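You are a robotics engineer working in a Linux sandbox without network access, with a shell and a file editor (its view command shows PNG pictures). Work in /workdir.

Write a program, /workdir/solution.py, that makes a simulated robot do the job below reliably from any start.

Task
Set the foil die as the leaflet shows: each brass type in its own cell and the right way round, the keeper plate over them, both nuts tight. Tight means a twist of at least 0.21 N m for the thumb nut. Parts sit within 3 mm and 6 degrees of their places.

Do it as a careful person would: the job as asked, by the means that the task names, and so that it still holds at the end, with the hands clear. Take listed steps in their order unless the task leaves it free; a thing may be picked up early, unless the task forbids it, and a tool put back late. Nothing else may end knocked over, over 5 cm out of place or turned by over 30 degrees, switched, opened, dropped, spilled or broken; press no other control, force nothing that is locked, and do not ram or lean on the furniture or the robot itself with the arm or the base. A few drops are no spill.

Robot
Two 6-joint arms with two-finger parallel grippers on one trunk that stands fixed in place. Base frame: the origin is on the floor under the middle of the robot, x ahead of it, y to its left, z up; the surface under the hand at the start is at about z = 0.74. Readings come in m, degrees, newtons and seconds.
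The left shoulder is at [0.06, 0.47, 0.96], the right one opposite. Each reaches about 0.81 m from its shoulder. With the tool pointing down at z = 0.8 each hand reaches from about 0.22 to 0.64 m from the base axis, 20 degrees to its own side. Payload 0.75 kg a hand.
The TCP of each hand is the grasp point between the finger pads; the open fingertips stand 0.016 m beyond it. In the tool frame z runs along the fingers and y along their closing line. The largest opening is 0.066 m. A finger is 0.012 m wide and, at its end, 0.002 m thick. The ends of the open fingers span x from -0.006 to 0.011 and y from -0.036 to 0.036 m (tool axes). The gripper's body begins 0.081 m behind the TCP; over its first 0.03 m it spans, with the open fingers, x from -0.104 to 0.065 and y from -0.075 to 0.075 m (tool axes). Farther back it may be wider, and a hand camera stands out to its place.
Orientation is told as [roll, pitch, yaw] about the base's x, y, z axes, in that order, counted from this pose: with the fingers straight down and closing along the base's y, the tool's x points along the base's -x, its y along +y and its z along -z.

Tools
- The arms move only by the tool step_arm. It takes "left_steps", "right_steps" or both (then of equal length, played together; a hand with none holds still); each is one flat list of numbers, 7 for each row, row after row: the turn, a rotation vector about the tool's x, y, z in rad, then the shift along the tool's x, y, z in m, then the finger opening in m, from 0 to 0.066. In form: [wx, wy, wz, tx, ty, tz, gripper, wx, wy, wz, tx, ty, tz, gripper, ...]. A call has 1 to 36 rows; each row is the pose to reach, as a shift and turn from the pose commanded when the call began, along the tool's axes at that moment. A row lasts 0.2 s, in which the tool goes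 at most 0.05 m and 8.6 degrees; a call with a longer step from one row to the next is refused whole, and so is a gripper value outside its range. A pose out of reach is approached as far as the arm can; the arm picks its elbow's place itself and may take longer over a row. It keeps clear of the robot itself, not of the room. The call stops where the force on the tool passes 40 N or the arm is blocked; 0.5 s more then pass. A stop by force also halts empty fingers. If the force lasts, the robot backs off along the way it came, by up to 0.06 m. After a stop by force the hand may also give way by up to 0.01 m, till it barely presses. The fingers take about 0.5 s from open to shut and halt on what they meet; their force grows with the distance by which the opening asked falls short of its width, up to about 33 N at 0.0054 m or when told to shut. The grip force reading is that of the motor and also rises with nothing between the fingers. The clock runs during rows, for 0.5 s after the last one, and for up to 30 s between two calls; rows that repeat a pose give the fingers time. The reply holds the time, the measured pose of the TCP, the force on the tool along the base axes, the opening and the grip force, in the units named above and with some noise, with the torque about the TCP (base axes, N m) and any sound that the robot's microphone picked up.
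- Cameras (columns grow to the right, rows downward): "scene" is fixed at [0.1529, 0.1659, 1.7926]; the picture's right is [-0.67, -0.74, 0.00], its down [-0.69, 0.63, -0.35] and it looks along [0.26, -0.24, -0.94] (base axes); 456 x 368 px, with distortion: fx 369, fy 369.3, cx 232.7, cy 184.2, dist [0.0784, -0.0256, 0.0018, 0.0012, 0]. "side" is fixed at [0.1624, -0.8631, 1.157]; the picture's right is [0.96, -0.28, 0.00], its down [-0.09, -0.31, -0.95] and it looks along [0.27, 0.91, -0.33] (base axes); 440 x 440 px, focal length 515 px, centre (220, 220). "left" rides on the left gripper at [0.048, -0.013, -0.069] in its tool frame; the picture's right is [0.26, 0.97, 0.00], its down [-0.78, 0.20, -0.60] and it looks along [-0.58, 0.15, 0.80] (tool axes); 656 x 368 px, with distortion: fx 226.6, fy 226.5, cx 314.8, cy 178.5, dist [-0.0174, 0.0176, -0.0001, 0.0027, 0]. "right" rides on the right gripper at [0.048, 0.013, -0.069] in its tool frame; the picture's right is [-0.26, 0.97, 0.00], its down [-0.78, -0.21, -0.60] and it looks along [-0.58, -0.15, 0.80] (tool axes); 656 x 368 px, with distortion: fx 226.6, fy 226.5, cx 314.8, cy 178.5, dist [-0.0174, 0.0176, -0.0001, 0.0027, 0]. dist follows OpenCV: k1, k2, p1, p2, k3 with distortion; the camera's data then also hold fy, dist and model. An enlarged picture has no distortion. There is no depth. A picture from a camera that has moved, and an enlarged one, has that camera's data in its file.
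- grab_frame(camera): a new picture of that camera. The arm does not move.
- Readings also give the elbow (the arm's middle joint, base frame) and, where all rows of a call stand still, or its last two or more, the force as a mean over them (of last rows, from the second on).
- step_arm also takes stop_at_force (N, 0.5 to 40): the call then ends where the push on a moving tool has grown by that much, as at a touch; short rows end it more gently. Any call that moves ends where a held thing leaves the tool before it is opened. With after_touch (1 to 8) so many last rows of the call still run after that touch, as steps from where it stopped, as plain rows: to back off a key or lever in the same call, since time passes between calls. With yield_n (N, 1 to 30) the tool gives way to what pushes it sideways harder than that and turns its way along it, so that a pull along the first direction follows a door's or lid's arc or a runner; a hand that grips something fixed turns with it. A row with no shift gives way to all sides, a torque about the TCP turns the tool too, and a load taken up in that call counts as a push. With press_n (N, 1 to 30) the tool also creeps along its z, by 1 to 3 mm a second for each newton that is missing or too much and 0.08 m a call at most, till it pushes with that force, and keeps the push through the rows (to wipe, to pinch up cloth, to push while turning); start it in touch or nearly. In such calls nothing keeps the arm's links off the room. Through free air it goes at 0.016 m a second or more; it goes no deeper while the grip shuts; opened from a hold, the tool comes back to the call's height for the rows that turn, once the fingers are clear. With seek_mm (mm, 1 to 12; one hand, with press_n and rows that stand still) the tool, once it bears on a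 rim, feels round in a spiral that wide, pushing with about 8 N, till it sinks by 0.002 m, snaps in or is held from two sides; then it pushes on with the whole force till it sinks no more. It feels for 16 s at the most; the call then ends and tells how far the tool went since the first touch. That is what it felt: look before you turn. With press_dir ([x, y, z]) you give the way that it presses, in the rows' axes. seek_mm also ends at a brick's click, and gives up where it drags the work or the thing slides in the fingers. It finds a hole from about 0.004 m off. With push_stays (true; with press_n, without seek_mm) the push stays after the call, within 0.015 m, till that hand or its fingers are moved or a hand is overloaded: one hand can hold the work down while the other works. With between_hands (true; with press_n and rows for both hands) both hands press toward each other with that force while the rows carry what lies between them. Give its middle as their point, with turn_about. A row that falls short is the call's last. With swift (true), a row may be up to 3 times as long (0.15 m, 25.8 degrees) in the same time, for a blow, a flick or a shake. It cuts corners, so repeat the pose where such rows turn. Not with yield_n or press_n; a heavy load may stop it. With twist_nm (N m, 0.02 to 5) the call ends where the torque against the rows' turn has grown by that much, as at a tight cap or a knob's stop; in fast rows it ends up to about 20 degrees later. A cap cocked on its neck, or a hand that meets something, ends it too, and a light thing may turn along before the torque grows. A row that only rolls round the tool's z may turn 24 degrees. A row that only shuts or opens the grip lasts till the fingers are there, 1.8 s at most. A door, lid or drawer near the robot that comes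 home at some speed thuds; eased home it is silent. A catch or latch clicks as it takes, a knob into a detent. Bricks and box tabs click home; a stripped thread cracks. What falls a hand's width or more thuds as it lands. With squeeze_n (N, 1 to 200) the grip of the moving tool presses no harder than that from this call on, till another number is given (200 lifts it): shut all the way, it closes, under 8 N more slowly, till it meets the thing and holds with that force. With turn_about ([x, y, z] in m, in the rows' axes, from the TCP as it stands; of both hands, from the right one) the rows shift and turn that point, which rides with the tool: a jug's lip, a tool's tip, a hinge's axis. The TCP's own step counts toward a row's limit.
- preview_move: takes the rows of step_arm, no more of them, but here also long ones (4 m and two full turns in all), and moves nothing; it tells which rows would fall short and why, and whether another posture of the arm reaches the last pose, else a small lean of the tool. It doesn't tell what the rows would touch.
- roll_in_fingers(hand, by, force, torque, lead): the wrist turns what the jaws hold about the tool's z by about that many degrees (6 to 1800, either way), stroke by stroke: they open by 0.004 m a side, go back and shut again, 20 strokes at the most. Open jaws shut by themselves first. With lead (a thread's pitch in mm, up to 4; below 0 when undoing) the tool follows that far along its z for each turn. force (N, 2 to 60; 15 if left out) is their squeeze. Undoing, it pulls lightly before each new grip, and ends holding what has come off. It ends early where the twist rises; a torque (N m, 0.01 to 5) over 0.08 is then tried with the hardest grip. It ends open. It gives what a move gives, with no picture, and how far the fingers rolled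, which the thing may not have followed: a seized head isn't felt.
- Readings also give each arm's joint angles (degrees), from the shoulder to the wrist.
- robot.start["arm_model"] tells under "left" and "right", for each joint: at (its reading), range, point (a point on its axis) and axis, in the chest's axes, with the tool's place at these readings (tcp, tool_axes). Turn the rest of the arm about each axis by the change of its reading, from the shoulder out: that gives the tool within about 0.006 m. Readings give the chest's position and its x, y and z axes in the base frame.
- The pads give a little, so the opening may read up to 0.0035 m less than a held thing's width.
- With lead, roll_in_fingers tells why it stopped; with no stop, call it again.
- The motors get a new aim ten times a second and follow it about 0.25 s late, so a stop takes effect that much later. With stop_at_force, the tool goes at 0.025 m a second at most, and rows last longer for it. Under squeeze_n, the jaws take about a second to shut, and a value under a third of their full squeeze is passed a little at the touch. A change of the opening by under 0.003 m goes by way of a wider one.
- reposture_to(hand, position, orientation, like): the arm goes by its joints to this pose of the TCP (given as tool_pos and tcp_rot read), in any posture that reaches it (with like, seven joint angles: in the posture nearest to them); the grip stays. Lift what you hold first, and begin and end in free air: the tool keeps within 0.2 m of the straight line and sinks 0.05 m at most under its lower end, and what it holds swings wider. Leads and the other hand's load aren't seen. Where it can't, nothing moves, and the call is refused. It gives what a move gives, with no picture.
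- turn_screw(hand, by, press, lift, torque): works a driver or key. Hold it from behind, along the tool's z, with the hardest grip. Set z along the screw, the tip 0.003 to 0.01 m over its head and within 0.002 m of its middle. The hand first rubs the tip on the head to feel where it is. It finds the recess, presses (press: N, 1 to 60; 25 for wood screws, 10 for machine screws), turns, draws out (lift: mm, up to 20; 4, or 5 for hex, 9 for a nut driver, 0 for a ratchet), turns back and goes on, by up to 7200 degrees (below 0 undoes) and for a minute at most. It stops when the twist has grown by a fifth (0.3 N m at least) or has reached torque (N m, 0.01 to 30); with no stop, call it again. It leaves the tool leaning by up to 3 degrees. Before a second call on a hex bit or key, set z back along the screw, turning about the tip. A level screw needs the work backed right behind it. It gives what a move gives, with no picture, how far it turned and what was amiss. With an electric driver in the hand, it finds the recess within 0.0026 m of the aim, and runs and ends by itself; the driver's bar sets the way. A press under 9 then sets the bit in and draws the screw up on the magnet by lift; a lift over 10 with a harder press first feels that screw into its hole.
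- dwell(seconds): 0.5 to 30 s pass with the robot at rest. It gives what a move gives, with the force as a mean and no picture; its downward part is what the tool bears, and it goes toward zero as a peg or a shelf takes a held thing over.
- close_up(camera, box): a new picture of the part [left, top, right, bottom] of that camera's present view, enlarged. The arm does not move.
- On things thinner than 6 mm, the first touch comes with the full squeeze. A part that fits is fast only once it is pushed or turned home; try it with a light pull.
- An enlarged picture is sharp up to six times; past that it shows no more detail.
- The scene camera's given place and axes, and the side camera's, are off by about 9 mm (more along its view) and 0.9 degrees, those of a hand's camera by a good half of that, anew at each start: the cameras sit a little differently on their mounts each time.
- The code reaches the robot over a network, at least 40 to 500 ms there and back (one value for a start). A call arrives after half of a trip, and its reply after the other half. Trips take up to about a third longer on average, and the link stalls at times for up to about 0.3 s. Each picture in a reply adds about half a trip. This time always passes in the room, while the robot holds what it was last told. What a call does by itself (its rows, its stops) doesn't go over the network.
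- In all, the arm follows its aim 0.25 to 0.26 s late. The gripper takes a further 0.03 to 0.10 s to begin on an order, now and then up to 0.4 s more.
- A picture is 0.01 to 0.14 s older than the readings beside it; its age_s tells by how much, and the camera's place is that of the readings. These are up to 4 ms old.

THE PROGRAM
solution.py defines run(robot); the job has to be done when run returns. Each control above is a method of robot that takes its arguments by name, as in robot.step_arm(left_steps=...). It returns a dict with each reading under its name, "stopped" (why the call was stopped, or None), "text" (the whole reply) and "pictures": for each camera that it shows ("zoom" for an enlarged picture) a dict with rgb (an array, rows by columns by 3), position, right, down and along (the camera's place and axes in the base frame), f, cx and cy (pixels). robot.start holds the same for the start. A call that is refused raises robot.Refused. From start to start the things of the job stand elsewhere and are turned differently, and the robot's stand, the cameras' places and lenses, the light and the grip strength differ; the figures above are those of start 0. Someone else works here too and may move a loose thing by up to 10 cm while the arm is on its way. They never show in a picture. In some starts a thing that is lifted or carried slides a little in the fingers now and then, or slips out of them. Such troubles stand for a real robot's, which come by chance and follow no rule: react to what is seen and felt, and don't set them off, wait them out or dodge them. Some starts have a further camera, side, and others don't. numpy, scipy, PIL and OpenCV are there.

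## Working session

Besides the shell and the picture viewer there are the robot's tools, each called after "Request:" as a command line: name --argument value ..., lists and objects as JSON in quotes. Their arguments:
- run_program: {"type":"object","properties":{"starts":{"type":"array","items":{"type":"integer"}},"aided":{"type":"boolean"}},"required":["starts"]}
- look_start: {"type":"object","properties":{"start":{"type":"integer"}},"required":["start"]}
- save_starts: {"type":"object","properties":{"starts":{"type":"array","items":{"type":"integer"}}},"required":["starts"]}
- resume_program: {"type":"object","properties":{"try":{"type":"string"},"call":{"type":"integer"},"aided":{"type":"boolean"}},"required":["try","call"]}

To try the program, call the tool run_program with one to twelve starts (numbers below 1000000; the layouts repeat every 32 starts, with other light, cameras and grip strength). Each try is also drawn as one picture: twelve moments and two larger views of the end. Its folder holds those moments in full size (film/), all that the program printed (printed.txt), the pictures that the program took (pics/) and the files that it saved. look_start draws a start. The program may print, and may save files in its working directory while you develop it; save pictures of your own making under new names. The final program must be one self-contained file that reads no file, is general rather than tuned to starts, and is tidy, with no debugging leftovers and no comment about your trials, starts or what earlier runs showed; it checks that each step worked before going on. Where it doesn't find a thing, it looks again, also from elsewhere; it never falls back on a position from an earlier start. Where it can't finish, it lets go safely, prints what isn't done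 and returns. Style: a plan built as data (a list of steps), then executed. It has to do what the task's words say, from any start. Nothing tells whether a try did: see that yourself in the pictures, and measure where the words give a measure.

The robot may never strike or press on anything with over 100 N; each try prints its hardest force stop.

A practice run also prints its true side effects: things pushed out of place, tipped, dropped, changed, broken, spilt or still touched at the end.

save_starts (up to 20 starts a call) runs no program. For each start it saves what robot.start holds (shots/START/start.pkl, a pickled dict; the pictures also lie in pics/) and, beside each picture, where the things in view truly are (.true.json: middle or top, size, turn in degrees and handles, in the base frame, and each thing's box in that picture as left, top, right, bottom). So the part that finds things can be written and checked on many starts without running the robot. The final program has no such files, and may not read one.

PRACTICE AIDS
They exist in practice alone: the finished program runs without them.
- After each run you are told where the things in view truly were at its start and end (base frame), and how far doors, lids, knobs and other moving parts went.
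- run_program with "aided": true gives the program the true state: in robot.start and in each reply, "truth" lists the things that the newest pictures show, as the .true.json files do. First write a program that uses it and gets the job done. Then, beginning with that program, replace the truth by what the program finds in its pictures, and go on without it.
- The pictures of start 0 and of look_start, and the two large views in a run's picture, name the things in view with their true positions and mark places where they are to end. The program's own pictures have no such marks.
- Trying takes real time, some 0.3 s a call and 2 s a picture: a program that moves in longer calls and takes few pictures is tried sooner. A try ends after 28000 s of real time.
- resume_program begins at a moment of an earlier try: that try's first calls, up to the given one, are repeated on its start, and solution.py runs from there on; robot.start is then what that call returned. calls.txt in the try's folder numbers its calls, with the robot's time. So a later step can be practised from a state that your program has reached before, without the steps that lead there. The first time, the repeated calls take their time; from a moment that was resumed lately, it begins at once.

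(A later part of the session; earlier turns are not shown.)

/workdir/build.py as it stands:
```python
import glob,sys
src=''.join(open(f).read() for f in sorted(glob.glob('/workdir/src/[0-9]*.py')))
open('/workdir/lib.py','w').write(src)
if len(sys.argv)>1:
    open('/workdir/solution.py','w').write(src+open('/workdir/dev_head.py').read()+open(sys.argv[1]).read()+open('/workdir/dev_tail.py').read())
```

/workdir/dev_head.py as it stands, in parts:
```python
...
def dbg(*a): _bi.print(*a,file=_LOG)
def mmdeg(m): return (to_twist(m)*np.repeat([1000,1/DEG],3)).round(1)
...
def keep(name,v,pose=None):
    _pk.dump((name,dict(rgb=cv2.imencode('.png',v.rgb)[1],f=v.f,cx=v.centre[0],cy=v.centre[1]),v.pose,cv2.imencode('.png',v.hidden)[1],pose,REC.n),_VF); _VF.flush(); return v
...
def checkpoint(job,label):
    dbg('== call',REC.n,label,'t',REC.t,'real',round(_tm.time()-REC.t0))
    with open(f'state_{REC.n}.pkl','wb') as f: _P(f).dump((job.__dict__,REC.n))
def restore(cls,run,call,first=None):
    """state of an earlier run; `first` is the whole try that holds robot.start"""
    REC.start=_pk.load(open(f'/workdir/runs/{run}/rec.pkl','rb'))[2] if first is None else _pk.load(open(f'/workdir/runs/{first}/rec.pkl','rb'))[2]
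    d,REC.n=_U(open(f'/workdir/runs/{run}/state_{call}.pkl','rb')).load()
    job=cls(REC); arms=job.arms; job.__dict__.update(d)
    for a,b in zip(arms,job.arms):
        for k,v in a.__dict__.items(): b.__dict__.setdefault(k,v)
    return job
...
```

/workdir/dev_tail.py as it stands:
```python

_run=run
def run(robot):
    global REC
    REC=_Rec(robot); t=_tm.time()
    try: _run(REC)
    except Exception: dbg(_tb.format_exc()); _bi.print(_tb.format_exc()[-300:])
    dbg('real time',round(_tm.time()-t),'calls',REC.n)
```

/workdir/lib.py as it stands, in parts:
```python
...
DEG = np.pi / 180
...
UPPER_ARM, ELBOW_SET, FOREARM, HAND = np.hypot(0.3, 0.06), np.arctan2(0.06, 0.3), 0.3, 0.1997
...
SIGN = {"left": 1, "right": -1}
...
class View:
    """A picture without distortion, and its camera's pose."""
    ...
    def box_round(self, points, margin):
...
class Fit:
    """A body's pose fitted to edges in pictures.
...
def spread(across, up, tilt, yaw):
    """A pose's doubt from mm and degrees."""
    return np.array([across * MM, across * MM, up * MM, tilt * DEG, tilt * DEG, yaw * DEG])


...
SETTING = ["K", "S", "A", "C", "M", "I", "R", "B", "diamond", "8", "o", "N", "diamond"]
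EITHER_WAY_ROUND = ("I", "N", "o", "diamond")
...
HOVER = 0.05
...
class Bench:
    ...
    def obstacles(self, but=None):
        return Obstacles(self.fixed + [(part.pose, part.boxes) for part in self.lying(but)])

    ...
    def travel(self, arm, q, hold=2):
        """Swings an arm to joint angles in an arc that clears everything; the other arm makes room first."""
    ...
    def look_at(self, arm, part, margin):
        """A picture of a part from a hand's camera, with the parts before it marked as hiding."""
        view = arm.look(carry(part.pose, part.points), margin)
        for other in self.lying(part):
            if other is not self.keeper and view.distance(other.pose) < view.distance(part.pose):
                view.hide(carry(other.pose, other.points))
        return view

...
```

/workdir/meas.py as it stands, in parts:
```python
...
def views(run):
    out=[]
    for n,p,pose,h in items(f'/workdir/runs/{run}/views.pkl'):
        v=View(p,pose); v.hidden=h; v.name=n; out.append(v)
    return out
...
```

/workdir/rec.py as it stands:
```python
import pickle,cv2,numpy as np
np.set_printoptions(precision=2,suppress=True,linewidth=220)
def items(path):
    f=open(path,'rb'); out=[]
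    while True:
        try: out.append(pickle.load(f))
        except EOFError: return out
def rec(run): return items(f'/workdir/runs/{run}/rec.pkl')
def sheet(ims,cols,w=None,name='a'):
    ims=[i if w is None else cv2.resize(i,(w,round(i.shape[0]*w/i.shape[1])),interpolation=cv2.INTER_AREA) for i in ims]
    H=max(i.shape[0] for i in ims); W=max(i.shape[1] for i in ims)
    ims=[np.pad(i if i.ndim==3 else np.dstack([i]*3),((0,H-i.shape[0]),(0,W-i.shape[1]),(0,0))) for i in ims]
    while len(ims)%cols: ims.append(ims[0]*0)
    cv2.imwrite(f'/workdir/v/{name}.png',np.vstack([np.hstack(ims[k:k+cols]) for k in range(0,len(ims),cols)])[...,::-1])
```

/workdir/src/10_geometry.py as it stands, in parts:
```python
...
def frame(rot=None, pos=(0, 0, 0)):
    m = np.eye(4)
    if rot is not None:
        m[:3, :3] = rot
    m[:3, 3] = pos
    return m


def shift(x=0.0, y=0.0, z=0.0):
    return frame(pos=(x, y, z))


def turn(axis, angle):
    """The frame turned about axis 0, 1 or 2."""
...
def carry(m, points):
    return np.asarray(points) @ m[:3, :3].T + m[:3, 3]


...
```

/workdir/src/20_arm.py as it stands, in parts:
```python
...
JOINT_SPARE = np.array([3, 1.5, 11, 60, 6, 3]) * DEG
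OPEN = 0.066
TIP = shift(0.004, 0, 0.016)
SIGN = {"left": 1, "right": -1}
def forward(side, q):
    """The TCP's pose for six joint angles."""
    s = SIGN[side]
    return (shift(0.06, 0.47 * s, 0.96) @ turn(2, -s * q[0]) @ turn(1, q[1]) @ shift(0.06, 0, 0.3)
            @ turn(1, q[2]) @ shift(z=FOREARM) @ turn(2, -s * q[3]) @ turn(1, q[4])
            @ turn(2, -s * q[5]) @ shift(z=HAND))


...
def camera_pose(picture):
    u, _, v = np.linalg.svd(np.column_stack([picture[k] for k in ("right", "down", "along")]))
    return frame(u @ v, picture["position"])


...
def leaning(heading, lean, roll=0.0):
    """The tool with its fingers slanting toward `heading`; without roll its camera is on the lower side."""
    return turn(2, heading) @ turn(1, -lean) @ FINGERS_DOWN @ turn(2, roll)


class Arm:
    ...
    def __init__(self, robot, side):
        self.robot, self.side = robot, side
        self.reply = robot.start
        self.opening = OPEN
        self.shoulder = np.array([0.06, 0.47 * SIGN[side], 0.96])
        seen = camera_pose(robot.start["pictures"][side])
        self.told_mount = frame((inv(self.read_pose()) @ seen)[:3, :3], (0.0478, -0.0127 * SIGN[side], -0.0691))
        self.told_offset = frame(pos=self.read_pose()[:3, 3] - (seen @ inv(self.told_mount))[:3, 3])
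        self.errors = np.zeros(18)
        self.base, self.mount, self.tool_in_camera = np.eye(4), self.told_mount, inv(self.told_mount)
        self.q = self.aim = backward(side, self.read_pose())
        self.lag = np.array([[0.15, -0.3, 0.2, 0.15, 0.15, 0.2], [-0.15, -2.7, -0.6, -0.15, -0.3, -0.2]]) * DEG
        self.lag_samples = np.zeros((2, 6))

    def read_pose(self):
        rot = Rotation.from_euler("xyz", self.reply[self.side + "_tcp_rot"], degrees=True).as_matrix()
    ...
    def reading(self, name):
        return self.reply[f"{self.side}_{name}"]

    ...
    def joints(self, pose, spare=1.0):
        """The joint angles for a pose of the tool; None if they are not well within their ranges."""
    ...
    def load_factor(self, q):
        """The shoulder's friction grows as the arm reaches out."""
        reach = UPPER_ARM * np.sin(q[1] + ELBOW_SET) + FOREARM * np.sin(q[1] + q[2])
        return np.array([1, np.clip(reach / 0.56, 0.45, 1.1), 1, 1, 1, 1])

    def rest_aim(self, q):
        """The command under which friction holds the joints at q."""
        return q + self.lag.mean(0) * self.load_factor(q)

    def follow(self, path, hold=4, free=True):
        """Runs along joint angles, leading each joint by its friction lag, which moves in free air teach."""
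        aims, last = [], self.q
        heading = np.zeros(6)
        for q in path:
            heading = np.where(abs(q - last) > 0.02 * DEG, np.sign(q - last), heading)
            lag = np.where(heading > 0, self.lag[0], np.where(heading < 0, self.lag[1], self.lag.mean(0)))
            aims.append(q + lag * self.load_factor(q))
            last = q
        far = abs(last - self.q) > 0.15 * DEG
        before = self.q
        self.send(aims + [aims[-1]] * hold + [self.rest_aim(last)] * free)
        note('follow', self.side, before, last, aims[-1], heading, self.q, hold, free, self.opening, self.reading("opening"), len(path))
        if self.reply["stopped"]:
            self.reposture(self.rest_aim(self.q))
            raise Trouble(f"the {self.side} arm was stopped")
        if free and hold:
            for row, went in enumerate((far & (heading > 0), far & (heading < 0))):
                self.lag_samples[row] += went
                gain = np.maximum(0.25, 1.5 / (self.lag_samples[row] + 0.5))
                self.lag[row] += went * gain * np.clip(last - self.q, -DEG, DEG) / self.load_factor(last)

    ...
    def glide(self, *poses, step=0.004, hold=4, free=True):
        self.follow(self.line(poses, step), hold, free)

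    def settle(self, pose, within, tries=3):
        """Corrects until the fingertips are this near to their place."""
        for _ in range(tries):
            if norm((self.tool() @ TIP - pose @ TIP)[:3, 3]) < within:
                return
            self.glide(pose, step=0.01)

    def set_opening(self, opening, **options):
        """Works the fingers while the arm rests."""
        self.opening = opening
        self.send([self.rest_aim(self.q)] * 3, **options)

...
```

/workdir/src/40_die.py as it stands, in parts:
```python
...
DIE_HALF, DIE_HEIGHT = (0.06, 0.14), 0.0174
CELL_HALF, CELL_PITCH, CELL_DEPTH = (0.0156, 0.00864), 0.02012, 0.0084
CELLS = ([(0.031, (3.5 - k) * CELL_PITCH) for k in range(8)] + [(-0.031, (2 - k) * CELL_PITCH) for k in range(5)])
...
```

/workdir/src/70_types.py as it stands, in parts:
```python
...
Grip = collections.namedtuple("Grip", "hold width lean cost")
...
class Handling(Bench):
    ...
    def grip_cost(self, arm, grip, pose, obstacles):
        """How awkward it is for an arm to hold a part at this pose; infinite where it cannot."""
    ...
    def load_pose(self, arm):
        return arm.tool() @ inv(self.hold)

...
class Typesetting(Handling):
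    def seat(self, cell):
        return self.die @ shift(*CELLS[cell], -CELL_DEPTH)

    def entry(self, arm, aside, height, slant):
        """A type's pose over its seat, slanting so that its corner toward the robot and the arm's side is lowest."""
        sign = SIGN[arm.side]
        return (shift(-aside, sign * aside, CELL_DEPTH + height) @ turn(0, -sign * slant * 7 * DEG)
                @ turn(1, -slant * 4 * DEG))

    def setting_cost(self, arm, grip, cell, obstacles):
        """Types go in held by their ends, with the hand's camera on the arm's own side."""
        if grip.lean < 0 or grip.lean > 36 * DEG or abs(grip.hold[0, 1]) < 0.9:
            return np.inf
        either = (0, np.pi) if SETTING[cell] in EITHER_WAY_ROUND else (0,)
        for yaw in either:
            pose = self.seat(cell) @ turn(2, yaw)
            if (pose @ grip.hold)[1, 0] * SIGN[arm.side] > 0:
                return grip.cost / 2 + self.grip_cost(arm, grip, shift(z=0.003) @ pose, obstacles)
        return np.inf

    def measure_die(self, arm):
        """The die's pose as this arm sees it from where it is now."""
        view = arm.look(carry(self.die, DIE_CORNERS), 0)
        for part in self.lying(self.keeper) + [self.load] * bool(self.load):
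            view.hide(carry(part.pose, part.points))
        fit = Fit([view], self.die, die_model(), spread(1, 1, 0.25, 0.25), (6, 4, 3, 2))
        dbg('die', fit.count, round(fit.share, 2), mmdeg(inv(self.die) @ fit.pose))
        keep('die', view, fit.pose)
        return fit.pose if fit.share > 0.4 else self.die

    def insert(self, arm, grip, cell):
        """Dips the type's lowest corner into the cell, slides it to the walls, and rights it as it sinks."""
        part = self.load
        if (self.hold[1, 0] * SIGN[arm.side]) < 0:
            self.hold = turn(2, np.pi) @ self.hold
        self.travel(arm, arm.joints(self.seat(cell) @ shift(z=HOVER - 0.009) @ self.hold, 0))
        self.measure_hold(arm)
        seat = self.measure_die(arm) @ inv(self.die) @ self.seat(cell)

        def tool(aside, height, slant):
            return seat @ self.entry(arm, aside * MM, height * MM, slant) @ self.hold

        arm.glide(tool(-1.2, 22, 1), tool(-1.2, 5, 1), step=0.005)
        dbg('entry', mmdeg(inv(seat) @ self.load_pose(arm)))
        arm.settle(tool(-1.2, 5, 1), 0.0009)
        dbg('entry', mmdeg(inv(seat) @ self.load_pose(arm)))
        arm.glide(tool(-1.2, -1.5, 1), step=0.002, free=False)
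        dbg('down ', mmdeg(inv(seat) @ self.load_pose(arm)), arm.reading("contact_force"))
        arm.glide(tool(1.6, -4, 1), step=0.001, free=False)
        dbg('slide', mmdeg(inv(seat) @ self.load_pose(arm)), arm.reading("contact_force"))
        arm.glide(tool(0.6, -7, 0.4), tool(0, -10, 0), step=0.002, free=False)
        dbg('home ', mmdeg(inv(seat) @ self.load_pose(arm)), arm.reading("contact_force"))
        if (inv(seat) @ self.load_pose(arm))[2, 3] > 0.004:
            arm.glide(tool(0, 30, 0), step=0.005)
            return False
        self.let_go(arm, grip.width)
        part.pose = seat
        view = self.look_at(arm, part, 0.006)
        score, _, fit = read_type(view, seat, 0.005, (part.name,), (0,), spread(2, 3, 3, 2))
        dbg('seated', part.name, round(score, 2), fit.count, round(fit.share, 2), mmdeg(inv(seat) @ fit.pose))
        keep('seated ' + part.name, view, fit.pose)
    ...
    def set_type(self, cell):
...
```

```bash
cd /workdir; d=$(ls -d runs/* | tail -1); echo $d; cat $d/log.txt | head -150
```

```text
runs/013_start0
spot [ 360. -112.] B 0.93 0.54 [ 357.85 -112.16  739.98]
spot [504. 166.] R 0.94 0.71 [503.35 165.65 739.88]
spot [636. 168.] nut 0.95 0.78 [637.14 167.2  740.28]
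spot [ 472. -240.] N 0.93 0.7 [ 469.01 -237.16  739.79]
spot [ 452. -292.] 8 0.94 0.6 [ 450.27 -288.59  739.71]
spot [468. 322.] S 0.95 0.75 [465.91 320.96 739.9 ]
spot [456. 228.] o 0.95 0.7 [468.65 228.19 739.91]
spot [ 224. -208.] M 0.93 0.5 [ 224.12 -206.79  739.95]
spot [400. 246.] diamond 0.97 0.73 [399.29 244.23 739.95]
spot [568. 216.] diamond 0.96 0.67 [564.54 214.85 740.02]
spot [552. 266.] I 0.97 0.64 [550.53 263.35 739.96]
spot [ 584. -218.] nut 0.94 0.74 [ 584.48 -218.66  740.18]
spot [ 572. -112.] nut 0.29 0.0 [ 557.62 -111.9   739.96]
spot [ 590. -170.] nut 0.52 0.0 [ 599.  -167.5  740. ]
spot [320.  64.] C 0.95 0.64 [327.68  57.2  739.99]
spot [ 510. -324.] K 0.94 0.6 [ 507.52 -323.46  739.93]
spot [ 380. -318.] A 0.94 0.66 [ 377.11 -314.89  739.83]
spot [440. 600.] nut 0.39 0.0 [441.5 602.5 740. ]
spot [556.  88.] nut 0.28 0.0 [564.5  87.5 740. ]
spot [180. 358.] nut 0.18 0.0 [194. 344. 740.]
spot [648. -38.] nut 0.41 0.0 [646.5 -36.5 740. ]
fingers left 53 0.7794117647058824 [-0.15  1.6   3.96 -2.95  0.13  3.18]
die left 385 0.81 [ 8.6  6.7 -9.3 -1.5  7.2 10.1]
die left 407 0.79 [-2.9 -4.8  1.5 -0.3  1.  -0.6]
die left 362 0.86 [ 2.1  1.6  0.1 -0.1 -0.2  0.1]
die left 450 0.91 [ 0.5 -0.3 -0.5  0.3 -0.5  0.2]
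die left 414 0.79 [-0.5 -0.4  0.2 -0.3  0.2 -0.4]
die left 332 0.88 [-0.5 -1.1 -0.1 -0.1  0.3 -0.1]
die left 347 0.81 [-0.6 -0.1 -0.1  0.   0.  -0. ]
die left 383 0.8 [ 0.4 -1.1  0.  -0.   0.3  0. ]
die left 430 0.86 [-0.3  0.3 -0.4 -0.4 -0.2 -0.2]
die left 431 0.89 [-0.1 -0.2 -0.3 -0.  -0.3 -0. ]
misfit [0.89 1.19 0.9  2.83 1.84 1.23 1.26 1.87 2.05 1.35] [-26.24   8.28  -0.71   0.37   0.46  -0.48   0.86  -0.21  -0.25  -3.94  -3.86  -8.16   0.18  -1.06  -3.15   0.29  -0.2    0.08]
fingers right 64 0.9411764705882353 [ 0.86 -0.13  5.21  2.22  1.23 -2.34]
die right 459 0.89 [21.5 -3.6 -1.   0.1 -1.6 -0.8]
die right 433 0.9 [-1.2 -0.5 -1.3  0.5 -0.7  0.2]
die right 399 0.85 [-0.3 -1.1  0.1 -0.1 -0.  -0. ]
die right 434 0.9 [-1.   1.5 -0.  -0.3  0.  -0.1]
die right 354 0.84 [-0.5 -0.3 -0.5  0.1 -0.5  0. ]
die right 453 0.88 [ 0.3 -0.4  0.7 -0.2  0.1 -0.1]
die right 417 0.88 [ 0.5  0.1 -0.6  0.1 -0.2  0. ]
die right 411 0.86 [ 0.2 -0.7 -0.1 -0.1 -0.1 -0.1]
die right 416 0.87 [-0.2  0.1  0.1  0.2  0.5 -0. ]
die right 446 0.85 [0.1 0.3 0.6 0.3 0.1 0.1]
misfit [0.8  0.69 0.94 1.7  1.65 1.58 1.67 1.02 1.88 1.64] [-8.88 10.48  0.02  0.01  0.29 -0.16 -0.29 -0.14 -0.02  0.52  2.1  -0.77 -0.43  0.35 -4.72 -0.24 -0.1  -0.11]
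== call 69 ('set_type', 4) t 161.2 real 135
MOVE M right lean 12 0.022 [ 0.22 -0.21] (array([ 0.3 , -0.02]), 60)
refind M 0.97 203 0.83 [-1.4  0.5  0.3  0.   0.  -0.4]
at grip [-0.7  0.2  1.1  0.3  0.  -0.2]
gripped 0.0211 33.1
hold M 0.94 163 0.8 [-1.2 -0.7  0.5 -0.2 -0.  -0.2] 0.0211
put [-0.9 -0.   0.4 -0.1 -0.  -0.1]
MOVE M right lean 12 0.022 [ 0.3  -0.02] None
refind M 0.97 193 0.81 [0.2 0.8 0.3 0.3 0.  0.2]
at grip [ 0.  -0.2  0.9 -0.1  0.2 -0.1]
gripped 0.0211 32.5
hold M 0.91 152 0.74 [0.5 0.  0.6 0.3 0.  0. ] 0.0211
die 228 0.82 [-0.1 -0.2  0.1 -0.2 -0.   0.1]
entry [-0.8 -0.6 12.7  6.7 -3.9 -0.1]
entry [ 2.1  0.6 14.5  6.9 -4.3 -0.3]
down  [ 1.   2.   8.8  7.3 -3.9 -0.3] [-1.0, -0.8, 3.9]
slide [-0.5  0.6  7.7  7.3 -4.1 -0.3] [14.8, 12.8, -6.1]
home  [-0.1  0.9  0.8  0.1 -0.5  0.1] [-15.8, -13.6, 3.4]
seated M 0.98 170 0.7 [-0.3  0.3  1.2 -0.4 -0.1  0.1]
== call 101 ('set_type', 5) t 256.9 real 222
MOVE I left lean 12 0.022 [0.55 0.26] (array([ 0.3 , -0.02]), 180)
refind I 0.98 115 0.71 [ 0.1  1.7 -1.   0.4  0.   0.1]
at grip [-0.9 -1.   0.4 -0.2  0.1  0. ]
gripped 0.0211 32.9
hold I 0.94 91 0.72 [-1.4  0.2  0.2  0.2  0.1  0. ] 0.0211
put [-1.9  2.5  1.9  0.8  0.4 -0.1]
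MOVE I right lean 12 0.022 [ 0.3  -0.02] None
refind I 0.99 123 0.76 [ -0.5  -1.9   0.1   0.    0.4 179.9]
at grip [-1.  -0.3  0.6 -0.   0.  -0.2]
gripped 0.0211 32.8
hold I 0.66 98 0.78 [0.3 0.2 0.8 0.3 0.4 0. ] 0.0211
die 271 0.9 [-0.4  0.   0.2 -0.2 -0.   0. ]
entry [ 1.2  0.5 11.6  6.9 -3.9 -0.2]
entry [ 1.   1.4 12.8  6.9 -4.  -0.3]
down  [ 0.4  0.6  5.2  6.8 -3.6 -0.3] [1.5, 1.9, 2.7]
slide [-0.5  0.3  5.8  7.6 -4.6 -0.3] [17.1, 14.9, -6.2]
home  [ 0.2  1.1  1.   0.3 -0.4  0.1] [-14.8, -13.0, 4.7]
seated I 0.99 69 0.42 [ 0.1 -0.3  1.4 -1.  -0.2 -0.4]
== call 131 ('set_type', 6) t 343.2 real 292
MOVE R left lean 12 0.022 [0.5  0.17] (array([ 0.3 , -0.02]), -100)
refind R 0.98 169 0.82 [ 0.5 -0.4 -0.6  0.4 -0.2  0. ]
at grip [-0.5 -0.1 -0.2 -0.1  0.1  0.1]
gripped 0.0211 32.8
hold R 0.93 111 0.66 [-0.7  0.7  0.  -0.   0.2  0.3] 0.0211
put [-0.1  0.1  0.4 -0.   0.1  0.1]
MOVE R right lean 0 0.022 [ 0.3  -0.02] None
refind R 0.98 165 0.82 [-0.1 -0.3  0.4 -0.  -0.1 -0.1]
at grip [ 0.2 -0.5 -0.7 -0.2  0.1 -0.1]
gripped 0.0211 32.8
hold R 0.89 117 0.73 [-0.1  0.1 -0.3 -0.1  0.2  0.1] 0.0211
die 210 0.81 [-0.2  0.1 -0.  -0.2  0.1  0. ]
entry [-0.1 -1.1 11.1  6.7 -3.7 -0.5]
entry [ 1.8  2.5 13.1  7.2 -4.2 -0.2]
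down  [ 0.8  2.5  9.   7.3 -4.1 -0.3] [-6.2, -4.2, 5.3]
slide [-0.5  0.2  6.3  7.3 -4.3 -0.2] [14.2, 12.6, -4.0]
home  [ 0.2  1.1  0.5  0.2 -0.3  0. ] [-15.3, -14.8, 3.6]
seated R 0.98 126 0.61 [ 0.5  1.4  0.5  1.3 -0.2 -0.1]
== call 163 ('set_type', 7) t 434.8 real 363
MOVE B right lean 0 0.022 [ 0.36 -0.11] None
refind B 0.98 158 0.75 [-0.9  0.5  0.4  0.5  0.1  0. ]
at grip [-1.   0.9  0.2  0.   0.1  0.1]
gripped 0.0211 33.1
hold B 0.9 114 0.69 [-0.6  0.4  0.2 -0.  -0.2 -0. ] 0.0211
die 195 0.87 [-0.  -0.   0.2 -0.2  0.  -0. ]
entry [ 1.6  1.3 13.   7.  -4.2 -0.4]
entry [ 1.6  1.3 13.   7.  -4.2 -0.4]
down  [-0.5  0.4  6.   6.8 -3.9 -0.4] [0.7, -0.3, 3.0]
slide [-0.5  0.5  5.6  7.3 -4.1 -0.3] [14.7, 12.5, -5.9]
home  [-0.2  0.2  0.8  0.4 -0.1  0. ] [-14.0, -12.1, 2.3]
seated B 0.99 112 0.53 [ 0.   0.   0.8 -0.1 -0.1 -0.1]
== call 178 ('set_type', 1) t 470.4 real 396
MOVE S left lean 29 0.022 [0.47 0.32] None
refind S 0.97 147 0.75 [ 1.6 -1.9 -1.1 -0.3 -0.5  0.2]
at grip [ 0.2  1.  -0.6  0.3 -0.1  0. ]
gripped 0.0211 32.8
hold S 0.89 119 0.73 [ 0.4 -0.1  0.4 -0.1 -0.  -0. ] 0.0211
die 233 0.86 [ 0.4 -1.3  0.6 -0.1  0.   0.1]
entry [ 0.7  1.3 10.4 -6.7 -3.9  0.4]
entry [ 3.1 -1.1 14.8 -6.9 -4.5  0.1]
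down  [ 2.  -1.4  8.7 -7.1 -4.   0.4] [4.7, -2.1, 5.9]
slide [-0.7 -0.1  5.6 -7.  -4.2  0.2] [17.7, -12.9, -6.8]
home  [-0.1 -0.6  0.8  0.2 -0.1 -0.2] [-12.0, 10.3, 3.8]
seated S 0.98 104 0.53 [ 0.4 -0.4  1.1 -0.3  0.  -0.1]
== call 198 ('set_type', 2) t 524.9 real 440
MOVE A right lean 22 0.022 [ 0.38 -0.31] None
refind A 0.97 163 0.84 [ 0.8  0.3  0.2  0.2  0.  -0.3]
at grip [-0.  -0.2  0.6 -0.2 -0.   0.2]
gripped 0.0211 33.4
hold A 0.67 94 0.58 [ 0.5  0.5 -0.   0.  -0.2  0.3] 0.0211
die 154 0.99 [-0.1 -0.6  0.4 -0.  -0.   0. ]
entry [-0.7 -0.3 10.6  6.5 -3.6 -0.3]
entry [ 0.8  0.9 12.6  7.  -4.  -0.3]
down  [ 0.4  0.8  6.   6.9 -3.8  0. ] [-10.2, -8.2, 2.5]
slide [-0.5  1.   5.5  7.3 -4.7 -0.3] [18.8, 15.9, -7.4]
home  [-0.4  1.1  0.8  0.1 -0.1  0.2] [-16.7, -13.6, 4.5]
seated A 0.98 90 0.47 [-0.5  0.7  1.   0.3  0.2  0.1]
== call 218 ('set_type', 0) t 579.7 real 482
MOVE K right lean 29 0.022 [ 0.51 -0.32] None
refind K 0.98 144 0.7 [-0.5  0.3 -0.2  0.1  0.   0.9]
at grip [-0.5 -0.5  0.7 -0.2  0.   0.1]
gripped 0.0211 32.8
hold K 0.87 134 0.77 [-0.5  0.4 -0.4 -0.5 -0.  -0.1] 0.0211
die 62 0.9 [-0.  -0.6  0.4  0.1  0.  -0.1]
entry [-0.6 -0.1 10.6  6.7 -3.4 -0.3]
entry [ 0.7  1.8 13.4  7.  -3.9  0. ]
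```

```bash
cd /workdir; d=runs/013_start0; tail -n +151 $d/log.txt | grep -v -e '^die' -e '^refind' -e '^gripped' -e 'at grip' | cut -c1-130 | tail -62; cat >> rec.py <<'E'
def kept(run):
    from lib import View
    out=[]
    for n,p,pose,h,obj,call in items(f'/workdir/runs/{run}/views.pkl'):
        v=View(dict(p,rgb=cv2.imdecode(p['rgb'],-1)),pose); v.hidden=cv2.imdecode(h,-1); v.name=n; v.obj=obj; v.call=call; out.append(v)
    return out
E
python3 -c "
from rec import *
V=kept('013_start0'); print(len(V))
h=[v for v in V if v.name.startswith('hold')]; s=[v for v in V if v.name.startswith('seated')]; d=[v for v in V if v.name=='die']
sheet([h[1].rgb,h[3].rgb,h[8].rgb,h[-1].rgb,s[1].rgb,s[-1].rgb,d[7].rgb,d[-1].rgb,h[9].rgb],3,w=500)"
```

```text
== call 288 ('set_type', 9) t 782.8 real 645
MOVE 8 right lean 0 0.022 [ 0.45 -0.29] None
hold 8 0.84 111 0.72 [0.  0.4 0.3 0.  0.1 0. ] 0.0211
entry [-0.5  1.1 13.   6.9 -3.7 -0.2]
entry [ 1.3  1.9 13.1  7.2 -4.1 -0.2]
down  [ 2.7  3.4  9.7  7.5 -4.4 -0.2] [-3.7, -3.5, 4.4]
slide [-0.4 -0.2  7.3  7.5 -4.3 -0.2] [5.9, 6.2, -5.6]
home  [ 0.3  0.5  1.1  0.2  0.1 -0. ] [-14.2, -18.1, 3.7]
seated 8 0.99 115 0.59 [ 0.4  0.9  1.   0.9  0.1 -0.2]
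== call 306 ('set_type', 10) t 830.4 real 678
MOVE o left lean 22 0.022 [0.47 0.23] None
hold o 0.7 84 0.63 [ 0.2 -0.7 -0.4  0.  -0.1  0.2] 0.0211
entry [ 1.  -0.9 14.6 -7.1 -3.8  0.3]
entry [ 0.6 -1.1 13.  -6.8 -4.   0.2]
down  [ 0.9 -0.2  7.9 -6.6 -4.   0.3] [-7.9, 7.7, 4.4]
slide [-0.5  0.1  6.4 -7.2 -4.2  0.1] [17.8, -18.6, -5.8]
home  [ 0.3 -1.4  3.6 -0.3 -0.3 -0.1] [-10.6, 13.9, 7.0]
seated o 0.98 73 0.6 [ 0.7 -0.3  1.6  0.  -0.2  0.3]
== call 323 ('set_type', 11) t 876.6 real 706
MOVE N right lean 0 0.022 [ 0.47 -0.24] None
hold N 0.91 138 0.76 [-1.   0.2  0.1 -0.1  0.2 -0. ] 0.0211
entry [ 0.9  1.6 13.6  7.1 -4.  -0.3]
entry [ 0.9  1.6 13.6  7.1 -4.  -0.3]
down  [ 0.4  0.7  5.6  7.  -3.8 -0.3] [-2.8, -4.4, 3.7]
slide [-0.3  0.3  4.1  7.2 -4.1 -0.3] [12.7, 14.2, -5.6]
home  [ 0.2  0.8  1.   0.1 -0.2 -0.1] [-13.5, -13.5, 4.3]
seated N 0.99 116 0.52 [ 0.5  1.3  0.2  1.  -0.  -0.2]
== call 339 ('set_type', 12) t 922.0 real 738
MOVE diamond left lean 35 0.022 [0.56 0.21] None
hold diamond 0.88 116 0.74 [ 1.4  0.4  0.4  0.3 -0.2 -0.1] 0.0211
entry [ 2.2 -1.  14.3 -6.9 -3.9  0.3]
entry [ 0.  -2.3 13.8 -7.1 -4.1 -0. ]
down  [ 0.4 -1.5  8.  -7.1 -3.8  0.3] [-9.9, 8.5, 6.0]
slide [-0.7 -0.6  7.1 -7.2 -4.3  0.1] [16.4, -18.2, -8.4]
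home  [-0.6 -1.6  5.8 -0.5 -0.2 -0.2] [-17.8, 19.6, 8.3]
hold diamond 0.88 119 0.76 [ 0.3  0.1  0.4 -0.   0.   0. ] 0.0211
entry [ 2.8 -1.2 13.9 -7.2 -4.2  0.3]
entry [ 1.4 -1.3 14.2 -7.  -3.9  0.4]
down  [ 0.5 -1.1  7.8 -6.9 -3.9  0.2] [-6.1, 7.2, 4.9]
slide [-0.9 -0.4  7.  -7.3 -4.2  0.3] [16.5, -20.0, -8.5]
home  [-0.  -1.7  5.8 -0.4 -0.2 -0.2] [-17.8, 22.0, 9.2]
hold diamond 0.88 110 0.71 [ 0.6 -0.1  0.5  0.1 -0.1 -0.1] 0.0211
entry [ 2.5 -0.1 13.1 -6.8 -3.9  0.6]
entry [-0.1 -1.1 12.5 -7.  -3.8  0.3]
down  [ 1.  -1.9  8.8 -7.2 -4.2  0. ] [-11.4, 13.5, 5.1]
slide [-1.  -0.2  6.9 -7.3 -4.4  0.3] [16.8, -18.3, -9.0]
home  [ 0.2 -1.3  5.5 -0.2 -0.5 -0.3] [-18.2, 21.8, 9.0]
Traceback (most recent call last):
  File "solution.py", line 1214, in run
    try: _run(REC)
         ~~~~^^^^^
  File "solution.py", line 1207, in run
    job.set_types([4,5,6,7]); job.set_types([0,1,2,3]); job.set_types([8,9,10,11,12])
                                                        ~~~~~~~~~~~~~^^^^^^^^^^^^^^^^
  File "solution.py", line 1161, in set_types
    self.set_type(cell)
    ~~~~~~~~~~~~~^^^^^^
  File "solution.py", line 1155, in set_type
    raise Trouble("does not go in")
<run_path>.Trouble: does not go in

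real time 806 calls 379
46
```

View /workdir/v/a.png

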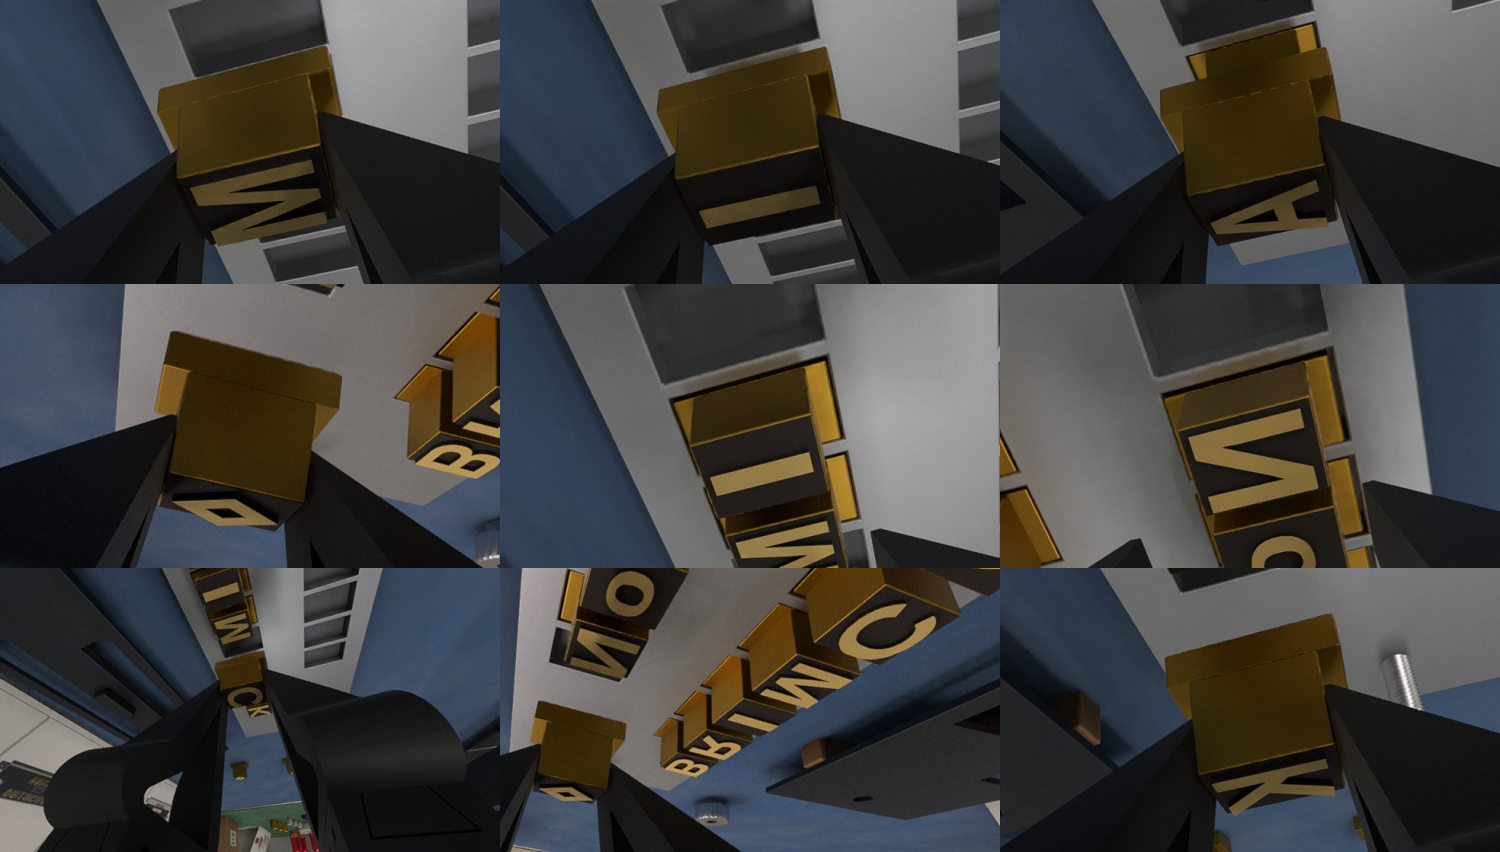

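```bash
cd /workdir; cat > m8.py <<'E'
from rec import *
from lib import *
N=items('runs/013_start0/notes.pkl')
rows=[]
for n,_,side,before,last,aim,heading,q,hold,free,op,opr,npath in N:
    if not free or hold<2: continue
    rows.append((side,op==0,hold,before,last,aim,heading,q,npath))
def reach(q): return UPPER_ARM*np.sin(q[1]+ELBOW_SET)+FOREARM*np.sin(q[1]+q[2])
for side in SIGN:
  for j in range(6):
    out=f'{side} j{j} '
    for load in (0,1):
      for h in (1,-1):
        d=np.array([((r[5]-r[7])[j]/DEG/(np.clip(reach(r[7])/.56,.45,1.1) if j==1 else 1)) for r in rows if r[0]==side and r[1]==load and r[6][j]==h and abs(r[7]-r[3])[j]>.2*DEG])
        out+=f'| L{load} {h:+d} n={len(d):2d} {np.median(d):5.2f} ±{d.std():4.2f} ' if len(d) else '|   '
    print(out)
print('right arm, loaded, shoulder & elbow')
for r in rows:
    if r[0]=='right' and r[1] and r[2]==4: print(r[8],r[7][1:3]/DEG,'move',(r[4]-r[3])[1:5]/DEG,'lag',(r[5]-r[7])[1:5]/DEG,'err',(r[7]-r[4])/DEG)
E
python3 m8.py
```

```text
left j0 | L0 +1 n=13  0.22 ±0.07 | L0 -1 n=13 -0.21 ±0.11 | L1 +1 n= 6  0.28 ±0.09 | L1 -1 n= 7 -0.08 ±0.03 
left j1 | L0 +1 n=20 -0.40 ±0.38 | L0 -1 n=19 -3.08 ±0.34 | L1 +1 n=13 -0.48 ±0.29 | L1 -1 n=12 -3.31 ±0.22 
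left j2 | L0 +1 n=16  0.02 ±0.17 | L0 -1 n=21 -0.71 ±0.42 | L1 +1 n= 7 -0.03 ±0.25 | L1 -1 n=21 -0.58 ±0.46 
left j3 | L0 +1 n=18  0.23 ±0.11 | L0 -1 n=19 -0.08 ±0.22 | L1 +1 n=13  0.15 ±0.22 | L1 -1 n=17  0.09 ±0.20 
left j4 | L0 +1 n=15  0.23 ±0.27 | L0 -1 n=20 -0.22 ±0.20 | L1 +1 n=16  0.08 ±0.35 | L1 -1 n=12 -0.35 ±0.20 
left j5 | L0 +1 n=17 -0.09 ±0.17 | L0 -1 n=20 -0.01 ±0.12 | L1 +1 n=19  0.07 ±0.15 | L1 -1 n=14  0.01 ±0.30 
right j0 | L0 +1 n=15  0.11 ±0.08 | L0 -1 n=14 -0.17 ±0.13 | L1 +1 n= 5  0.07 ±0.08 | L1 -1 n=14 -0.17 ±0.06 
right j1 | L0 +1 n=24 -0.41 ±0.26 | L0 -1 n=22 -2.92 ±0.29 | L1 +1 n=20 -0.48 ±0.12 | L1 -1 n=12 -3.07 ±0.16 
right j2 | L0 +1 n=22  0.00 ±0.31 | L0 -1 n=24 -0.87 ±0.29 | L1 +1 n=12 -0.26 ±0.19 | L1 -1 n=25 -0.93 ±0.20 
right j3 | L0 +1 n=21  0.37 ±0.15 | L0 -1 n=20 -0.08 ±0.18 | L1 +1 n=14  0.39 ±0.12 | L1 -1 n=10  0.06 ±0.20 
right j4 | L0 +1 n=21  0.21 ±0.23 | L0 -1 n=26 -0.23 ±0.23 | L1 +1 n=20  0.28 ±0.24 | L1 -1 n=15 -0.09 ±0.21 
right j5 | L0 +1 n=22  0.09 ±0.19 | L0 -1 n=18 -0.16 ±0.23 | L1 +1 n=14 -0.05 ±0.17 | L1 -1 n=21 -0.17 ±0.20 
right arm, loaded, shoulder & elbow
8 [50.99 62.5 ] move [ -4.6   15.59   5.54 -17.86] lag [-0.16 -0.73  0.51  0.04] err [ 0.03 -0.31  0.68 -0.14 -0.09 -0.1 ]
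1 [51.38 61.64] move [ 0.31 -0.68  0.14  0.09] lag [-0.47 -0.6   0.42 -0.2 ] err [-0.14  0.08 -0.17 -0.02  0.29  0.16]
1 [51.33 61.98] move [-0.08  0.17  0.02 -0.29] lag [-2.97 -0.39 -0.08 -0.19] err [-0.01  0.03  0.17  0.2   0.16 -0.3 ]
1 [51.11 61.95] move [-0.03 -0.17 -0.2  -0.16] lag [-2.76 -0.86  0.13  0.07] err [-0.   -0.18  0.14 -0.3  -0.14  0.17]
8 [48.7 67.4] move [ -3.33  13.53   5.32 -17.12] lag [-0.49 -0.14  0.38 -0.08] err [-0.06  0.16  0.04  0.03 -0.08 -0.1 ]
1 [48.6  67.37] move [-0.16 -0.04 -0.03  0.08] lag [-2.91 -0.9   0.12  0.18] err [ 0.06  0.06  0.   -0.11 -0.05  0.13]
8 [51.01 61.2 ] move [ -5.61  16.51   3.08 -18.51] lag [-0.4  -0.57  0.42 -0.09] err [-0.08 -0.    0.45 -0.02 -0.04  0.22]
1 [50.98 60.52] move [ 0.   -0.45  0.02  0.04] lag [-1.55 -0.74  0.27 -0.17] err [-0.01 -0.04 -0.23  0.14  0.33 -0.14]
1 [51.17 61.01] move [ 0.04  0.23 -0.14 -0.33] lag [-0.56 -0.49 -0.19 -0.13] err [-0.02  0.16  0.26  0.18  0.01 -0.11]
1 [51.09 60.69] move [-0.16 -0.26 -0.18 -0.01] lag [-2.85 -0.85 -0.11  0.32] err [ 0.03  0.08 -0.06  0.1  -0.3  -0.06]
8 [48.39 65.76] move [ -4.06  13.5    3.58 -16.7 ] lag [-0.46 -0.17  0.52  0.07] err [ 0.05  0.01  0.08 -0.18 -0.23  0.28]
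8 [53.42 60.97] move [ -3.97  15.67   8.64 -17.57] lag [-0.44 -0.28  0.65 -0.43] err [ 0.05  0.1   0.2  -0.3   0.19  0.33]
1 [53.43 60.81] move [-0.1  -0.2   0.3  -0.19] lag [-3.04 -0.92  0.26 -0.1 ] err [ 0.06  0.11  0.04  0.17 -0.19 -0.42]
1 [53.39 60.93] move [-0.11 -0.04 -0.17  0.19] lag [-3.   -1.05  0.14  0.57] err [ 0.01  0.07  0.16 -0.16 -0.22  0.25]
1 [53.31 60.94] move [-0.07 -0.16  0.16  0.22] lag [-2.92 -1.06  0.37  0.53] err [ 0.02 -0.01  0.17  0.01 -0.12 -0.01]
8 [57.65 55.5 ] move [ -4.37  17.06  11.56 -17.12] lag [-0.59 -0.24  0.32 -0.47] err [-0.05  0.17  0.08  0.05  0.36  0.17]
1 [57.73 55.06] move [-0.17 -0.08 -0.05 -0.36] lag [-3.12 -0.7  -0.03 -0.39] err [ 0.    0.25 -0.36  0.01  0.18 -0.32]
1 [57.62 55.1 ] move [-0.25  0.36 -0.01 -0.18] lag [-3.07  0.13  0.2  -0.56] err [ 0.03  0.15 -0.31 -0.03  0.31 -0.09]
8 [54.6  56.11] move [ -6.35  19.07   4.41 -19.9 ] lag [-0.65 -0.08  0.42 -0.28] err [ 0.03  0.16  0.1  -0.13 -0.06  0.12]
1 [54.3  56.17] move [-0.16 -0.1   0.13  0.06] lag [-2.95 -1.24  0.48  0.66] err [ 0.05 -0.13  0.16 -0.15 -0.18  0.12]
8 [51.62 59.53] move [ -6.94  19.23   1.53 -20.68] lag [-0.5  -0.15  0.23 -0.36] err [ 0.08 -0.01  0.08  0.11  0.19 -0.03]
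1 [51.7  59.07] move [ 0.01 -0.08 -0.11 -0.19] lag [-1.78 -0.58  0.01 -0.37] err [ 0.01  0.07 -0.38  0.08  0.15 -0.04]
1 [51.59 59.61] move [-0.07  0.38 -0.08 -0.15] lag [-2.88 -0.25  0.11  0.08] err [ 0.05 -0.04  0.15 -0.01 -0.34  0.04]
8 [45.37 71.68] move [ -4.01  13.64   2.14 -17.75] lag [-0.38 -0.26  0.21 -0.05] err [-0.   -0.06  0.09  0.15 -0.12 -0.05]
```

```bash
cd /workdir; python3 - <<'E'
s=open('src/40_die.py').read().replace('0.02012, 0.0084','0.02012, 0.0074'); open('src/40_die.py','w').write(s)
s=open('src/70_types.py').read()
old=s[s.index('    def setting_cost'):s.index('    def measure_die')]
new='''    def setting_cost(self, arm, grip, cell, obstacles):
        """Types go in held by their ends, with the hand's camera on the arm's own side."""
        sign, side = SIGN[arm.side], grip.hold[1, 0]
        if not 0 <= grip.lean < 36 * DEG or abs(side) < 0.5 or (side * sign < 0 and SETTING[cell] not in EITHER_WAY_ROUND):
            return np.inf
        neighbour = carry(self.seat(cell), (0, sign * CELL_PITCH, 0))
        crowded = any(part.done and norm(part.pose[:3, 3] - neighbour) < 0.005 for part in self.types)
        pose = self.seat(cell) @ shift(z=0.003) @ turn(2, np.pi * (side * sign < 0))
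        return (grip.cost / 2 + self.grip_cost(arm, grip, pose, obstacles)
                + crowded * (max(0, grip.lean / DEG - 12) / 8) ** 2)

'''
s=s.replace(old,new)
s=s.replace('''        self.travel(arm, arm.joints(self.seat(cell) @ shift(z=HOVER - 0.009) @ self.hold, 0))
''','''        self.travel(arm, arm.joints(self.seat(cell) @ self.entry(arm, 0, 0.034, 1) @ self.hold, 0))
''').replace("arm.glide(tool(-1.2, 22, 1), tool(-1.2, 5, 1), step=0.005)","arm.glide(tool(-1.2, 22, 1), tool(-1.2, 5, 1), step=0.005, hold=3)").replace("arm.settle(tool(-1.2, 5, 1), 0.0009)","arm.settle(tool(-1.2, 5, 1), 0.0013)").replace("tool(0, -10, 0)","tool(0, -9, 0)").replace("[2, 3] > 0.004","[2, 3] > 0.005")
open('src/70_types.py','w').write(s)
s=open('src/20_arm.py').read()
s=s.replace('''        self.lag_samples = np.zeros((2, 6))
''','''        self.lag_samples = np.zeros((2, 6))
        self.weight = 0.0
''')
s=s.replace('''    def rest_aim(self, q):
        """The command under which friction holds the joints at q."""
        return q + self.lag.mean(0) * self.load_factor(q)
''','''    def sag(self, q):
        """How far the joints give under the weight in the hand."""
        if not self.weight:
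            return 0
        heights = np.array([(forward(self.side, q + 1e-4 * e) @ TIP)[2, 3] for e in np.eye(7, 6)])
        return self.weight * (heights[:6] - heights[6]) * 1e4 / STIFFNESS

    def rest_aim(self, q):
        """The command under which friction holds the joints at q."""
        return q + self.lag.mean(0) * self.load_factor(q) + self.sag(q)
''').replace("aims.append(q + lag * self.load_factor(q))","aims.append(q + lag * self.load_factor(q) + self.sag(q))")
s=s.replace("OPEN = 0.066\n","STIFFNESS = np.array([43, 200, 200, 10, 37, 10])\nOPEN = 0.066\n")
open('src/20_arm.py','w').write(s)
E
cat > src/80_keeper.py <<'E'
# ---------------------------------------------------------------- the keeper

def keeper_grips():
    """Ways to hold the keeper by the ends of its handle."""
    return [Grip(shift(z=0.005) @ leaning(0, lean * DEG) @ inv(TIP), 0.032, lean * DEG, lean / 40)
            for lean in (18, 24, 30, 36, 42)]


class Covering(Typesetting):
    def measure_keeper(self, arm, doubt):
        """The keeper's fit in a picture from a hand."""
        view = self.look_at(arm, self.keeper, 0)
        fit = Fit([view], self.keeper.pose, keeper_model, doubt, (12, 8, 5, 3, 2))
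        dbg('keeper', fit.count, round(fit.share, 2), mmdeg(inv(self.keeper.pose) @ fit.pose), np.sqrt(np.diag(inv(fit.weight))) * np.repeat([1000, 1 / DEG], 3))
        keep('keeper', view, fit.pose)
        return fit

    def draw_keeper(self, arm):
        """Hooks the shut fingers into the short window's corner and slides the keeper toward the arm."""
        sign = SIGN[arm.side]

        def tool(x, y, z, lean):
            tip = carry(self.keeper.pose, (x, y * sign, z))
            return frame(pos=tip) @ leaning(arm.heading(tip), lean) @ inv(TIP)

        lean = next(lean for lean in np.arange(0, 46, 3) * DEG if arm.joints(tool(-0.029, 0.034, 0.04, lean), 2) is not None)
        dbg('draw lean', lean / DEG)
        arm.opening = 0.04
        self.travel(arm, arm.joints(tool(-0.029, 0.034, 0.05, lean), 0))
        self.keeper.pose = self.measure_keeper(arm, spread(4, 2, 0.5, 2)).pose
        arm.opening = 0
        arm.glide(tool(-0.028, 0.033, 0.02, lean), tool(-0.028, 0.033, -0.006, lean), step=0.004)
        dbg('hooked', mmdeg(inv(self.keeper.pose) @ arm.tool() @ TIP), arm.reading("contact_force"))
        arm.glide(tool(-0.058, 0.066, -0.006, lean), step=0.003, free=False)
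        dbg('drawn', mmdeg(inv(self.keeper.pose) @ arm.tool() @ TIP), arm.reading("contact_force"))
        arm.glide(tool(-0.054, 0.062, 0.0, lean), tool(-0.054, 0.062, 0.05, lean), step=0.006, hold=2)
        arm.set_opening(0.046)
        self.keeper.pose = self.keeper.pose @ shift(-0.024, 0.024 * sign)
        self.keeper.pose = self.measure_keeper(arm, spread(4, 2, 0.5, 2)).pose


E
cat > e5.py <<'E'
def side_look(name,points,margin):
    p=REC.start['pictures']['side']; pose=camera_pose(p)
    keep(name,View(REC.close_up(camera='side',box=View(p,pose).box_round(points,margin))['pictures']['zoom'],pose))
def run(robot):
    job=restore(Covering,'013_start0',339)
    job.set_type(12)
    checkpoint(job,'keeper')
    arm=job.arms[1]
    def costs():
        ob=job.obstacles(job.keeper)
        return [job.grip_cost(arm,g,job.keeper.pose,ob) for g in keeper_grips()]
    dbg(costs())
    job.draw_keeper(arm)
    dbg(costs())
    checkpoint(job,'drawn')
    grip=keeper_grips()[int(np.argmin(costs()))]
    part=job.keeper
    job.travel(arm, arm.joints(shift(z=.04) @ part.pose @ grip.hold))
    part.pose=job.measure_keeper(arm, spread(4, 2, 0.5, 2)).pose
    pose = part.pose @ grip.hold
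    arm.glide(shift(z=0.02) @ pose, pose, step=0.005)
    arm.settle(pose, 0.001, 2)
    dbg('at grip', mmdeg(inv(part.pose) @ arm.tool() @ inv(grip.hold)))
    arm.set_opening(0)
    dbg('gripped', arm.reading("opening"), arm.reading("grip_force"))
    job.load, job.hold = part, inv(part.pose) @ arm.tool()
    side_look('grip',part.pose[:3,3],.03)
    P=arm.tool()
    for z in (.03,.05,.04,.05,.04):
        G=shift(z=z)@P; arm.lag_samples+=1e3; lag=arm.lag.copy()
        arm.glide(G,step=.004); arm.lag=lag
        dbg('lift',mmdeg(inv(part.pose)@job.load_pose(arm)),(arm.q-arm.joints(G,0))/DEG,arm.reading('contact_force'),arm.reading('opening'))
    arm.weight=1; dbg('sag per N',arm.sag(arm.q)/DEG); arm.weight=0
    part.pose=job.load_pose(arm)
    job.measure_keeper(arm, spread(3, 3, 3, 2))
    side_look('lifted',part.pose[:3,3],.1)
E
python3 build.py e5.py
```

```text
(no output)
```

Request:
resume_program --try "013_start0" --call 339

```text
start 0: the program ran to its end; ended at 1058 s after 52 calls; force stops 0; side effects: fd keeper is still touched; picture: runs/014_start0/film.png
truly, at the start (base frame, m): letter b type middle [0.372, -0.122, 0.754], turned -167.0 degrees; letter r type middle [0.516, 0.156, 0.754], turned 156.0 degrees; letter i type middle [0.562, 0.253, 0.754], turned -106.0 degrees; letter m type middle [0.24, -0.216, 0.754], turned -161.0 degrees; letter c type middle [0.341, 0.047, 0.754], turned 51.0 degrees; letter a type middle [0.393, -0.324, 0.754], turned -10.0 degrees; letter s type middle [0.477, 0.31, 0.754], turned -162.0 degrees; letter k type middle [0.523, -0.333, 0.754], turned 62.0 degrees; diamond type middle [0.411, 0.233, 0.754], turned -119.0 degrees; letter n type middle [0.484, -0.246, 0.754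], turned -14.0 degrees; letter o type middle [0.481, 0.218, 0.754], turned -81.0 degrees; figure eight type middle [0.466, -0.298, 0.754], turned -99.0 degrees; diamond type middle [0.577, 0.205, 0.754], turned -85.0 degrees; keeper plate middle [0.633, -0.018, 0.761], turned -85.0 degrees; thumb nut middle [0.651, 0.158, 0.75], turned -102.0 degrees; thumb nut middle [0.601, -0.228, 0.75], turned -83.0 degrees
truly, at the end (base frame, m): letter b type middle [0.506, -0.12, 0.764], turned -90.0 degrees; letter r type middle [0.506, -0.1, 0.764], turned -90.0 degrees; letter i type middle [0.506, -0.08, 0.764], turned -90.0 degrees; letter m type middle [0.506, -0.06, 0.764], turned -90.0 degrees; letter c type middle [0.506, -0.04, 0.764], turned -90.0 degrees; letter a type middle [0.506, -0.02, 0.764], turned -90.0 degrees; letter s type middle [0.506, 0.0, 0.764], turned -90.0 degrees; letter k type middle [0.506, 0.02, 0.764], turned -90.0 degrees; diamond type middle [0.444, -0.01, 0.764], turned -90.0 degrees; letter n type middle [0.444, -0.07, 0.764], turned 90.0 degrees; letter o type middle [0.444, -0.05, 0.764], turned -90.0 degrees; figure eight type middle [0.444, -0.031, 0.764], turned -90.0 degrees; diamond type middle [0.444, -0.09, 0.764], turned -90.0 degrees; keeper plate middle [0.613, -0.041, 0.799], turned -85.0 degrees; thumb nut middle [0.651, 0.158, 0.75], turned -102.0 degrees; thumb nut middle [0.601, -0.228, 0.75], turned -83.0 degrees
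```

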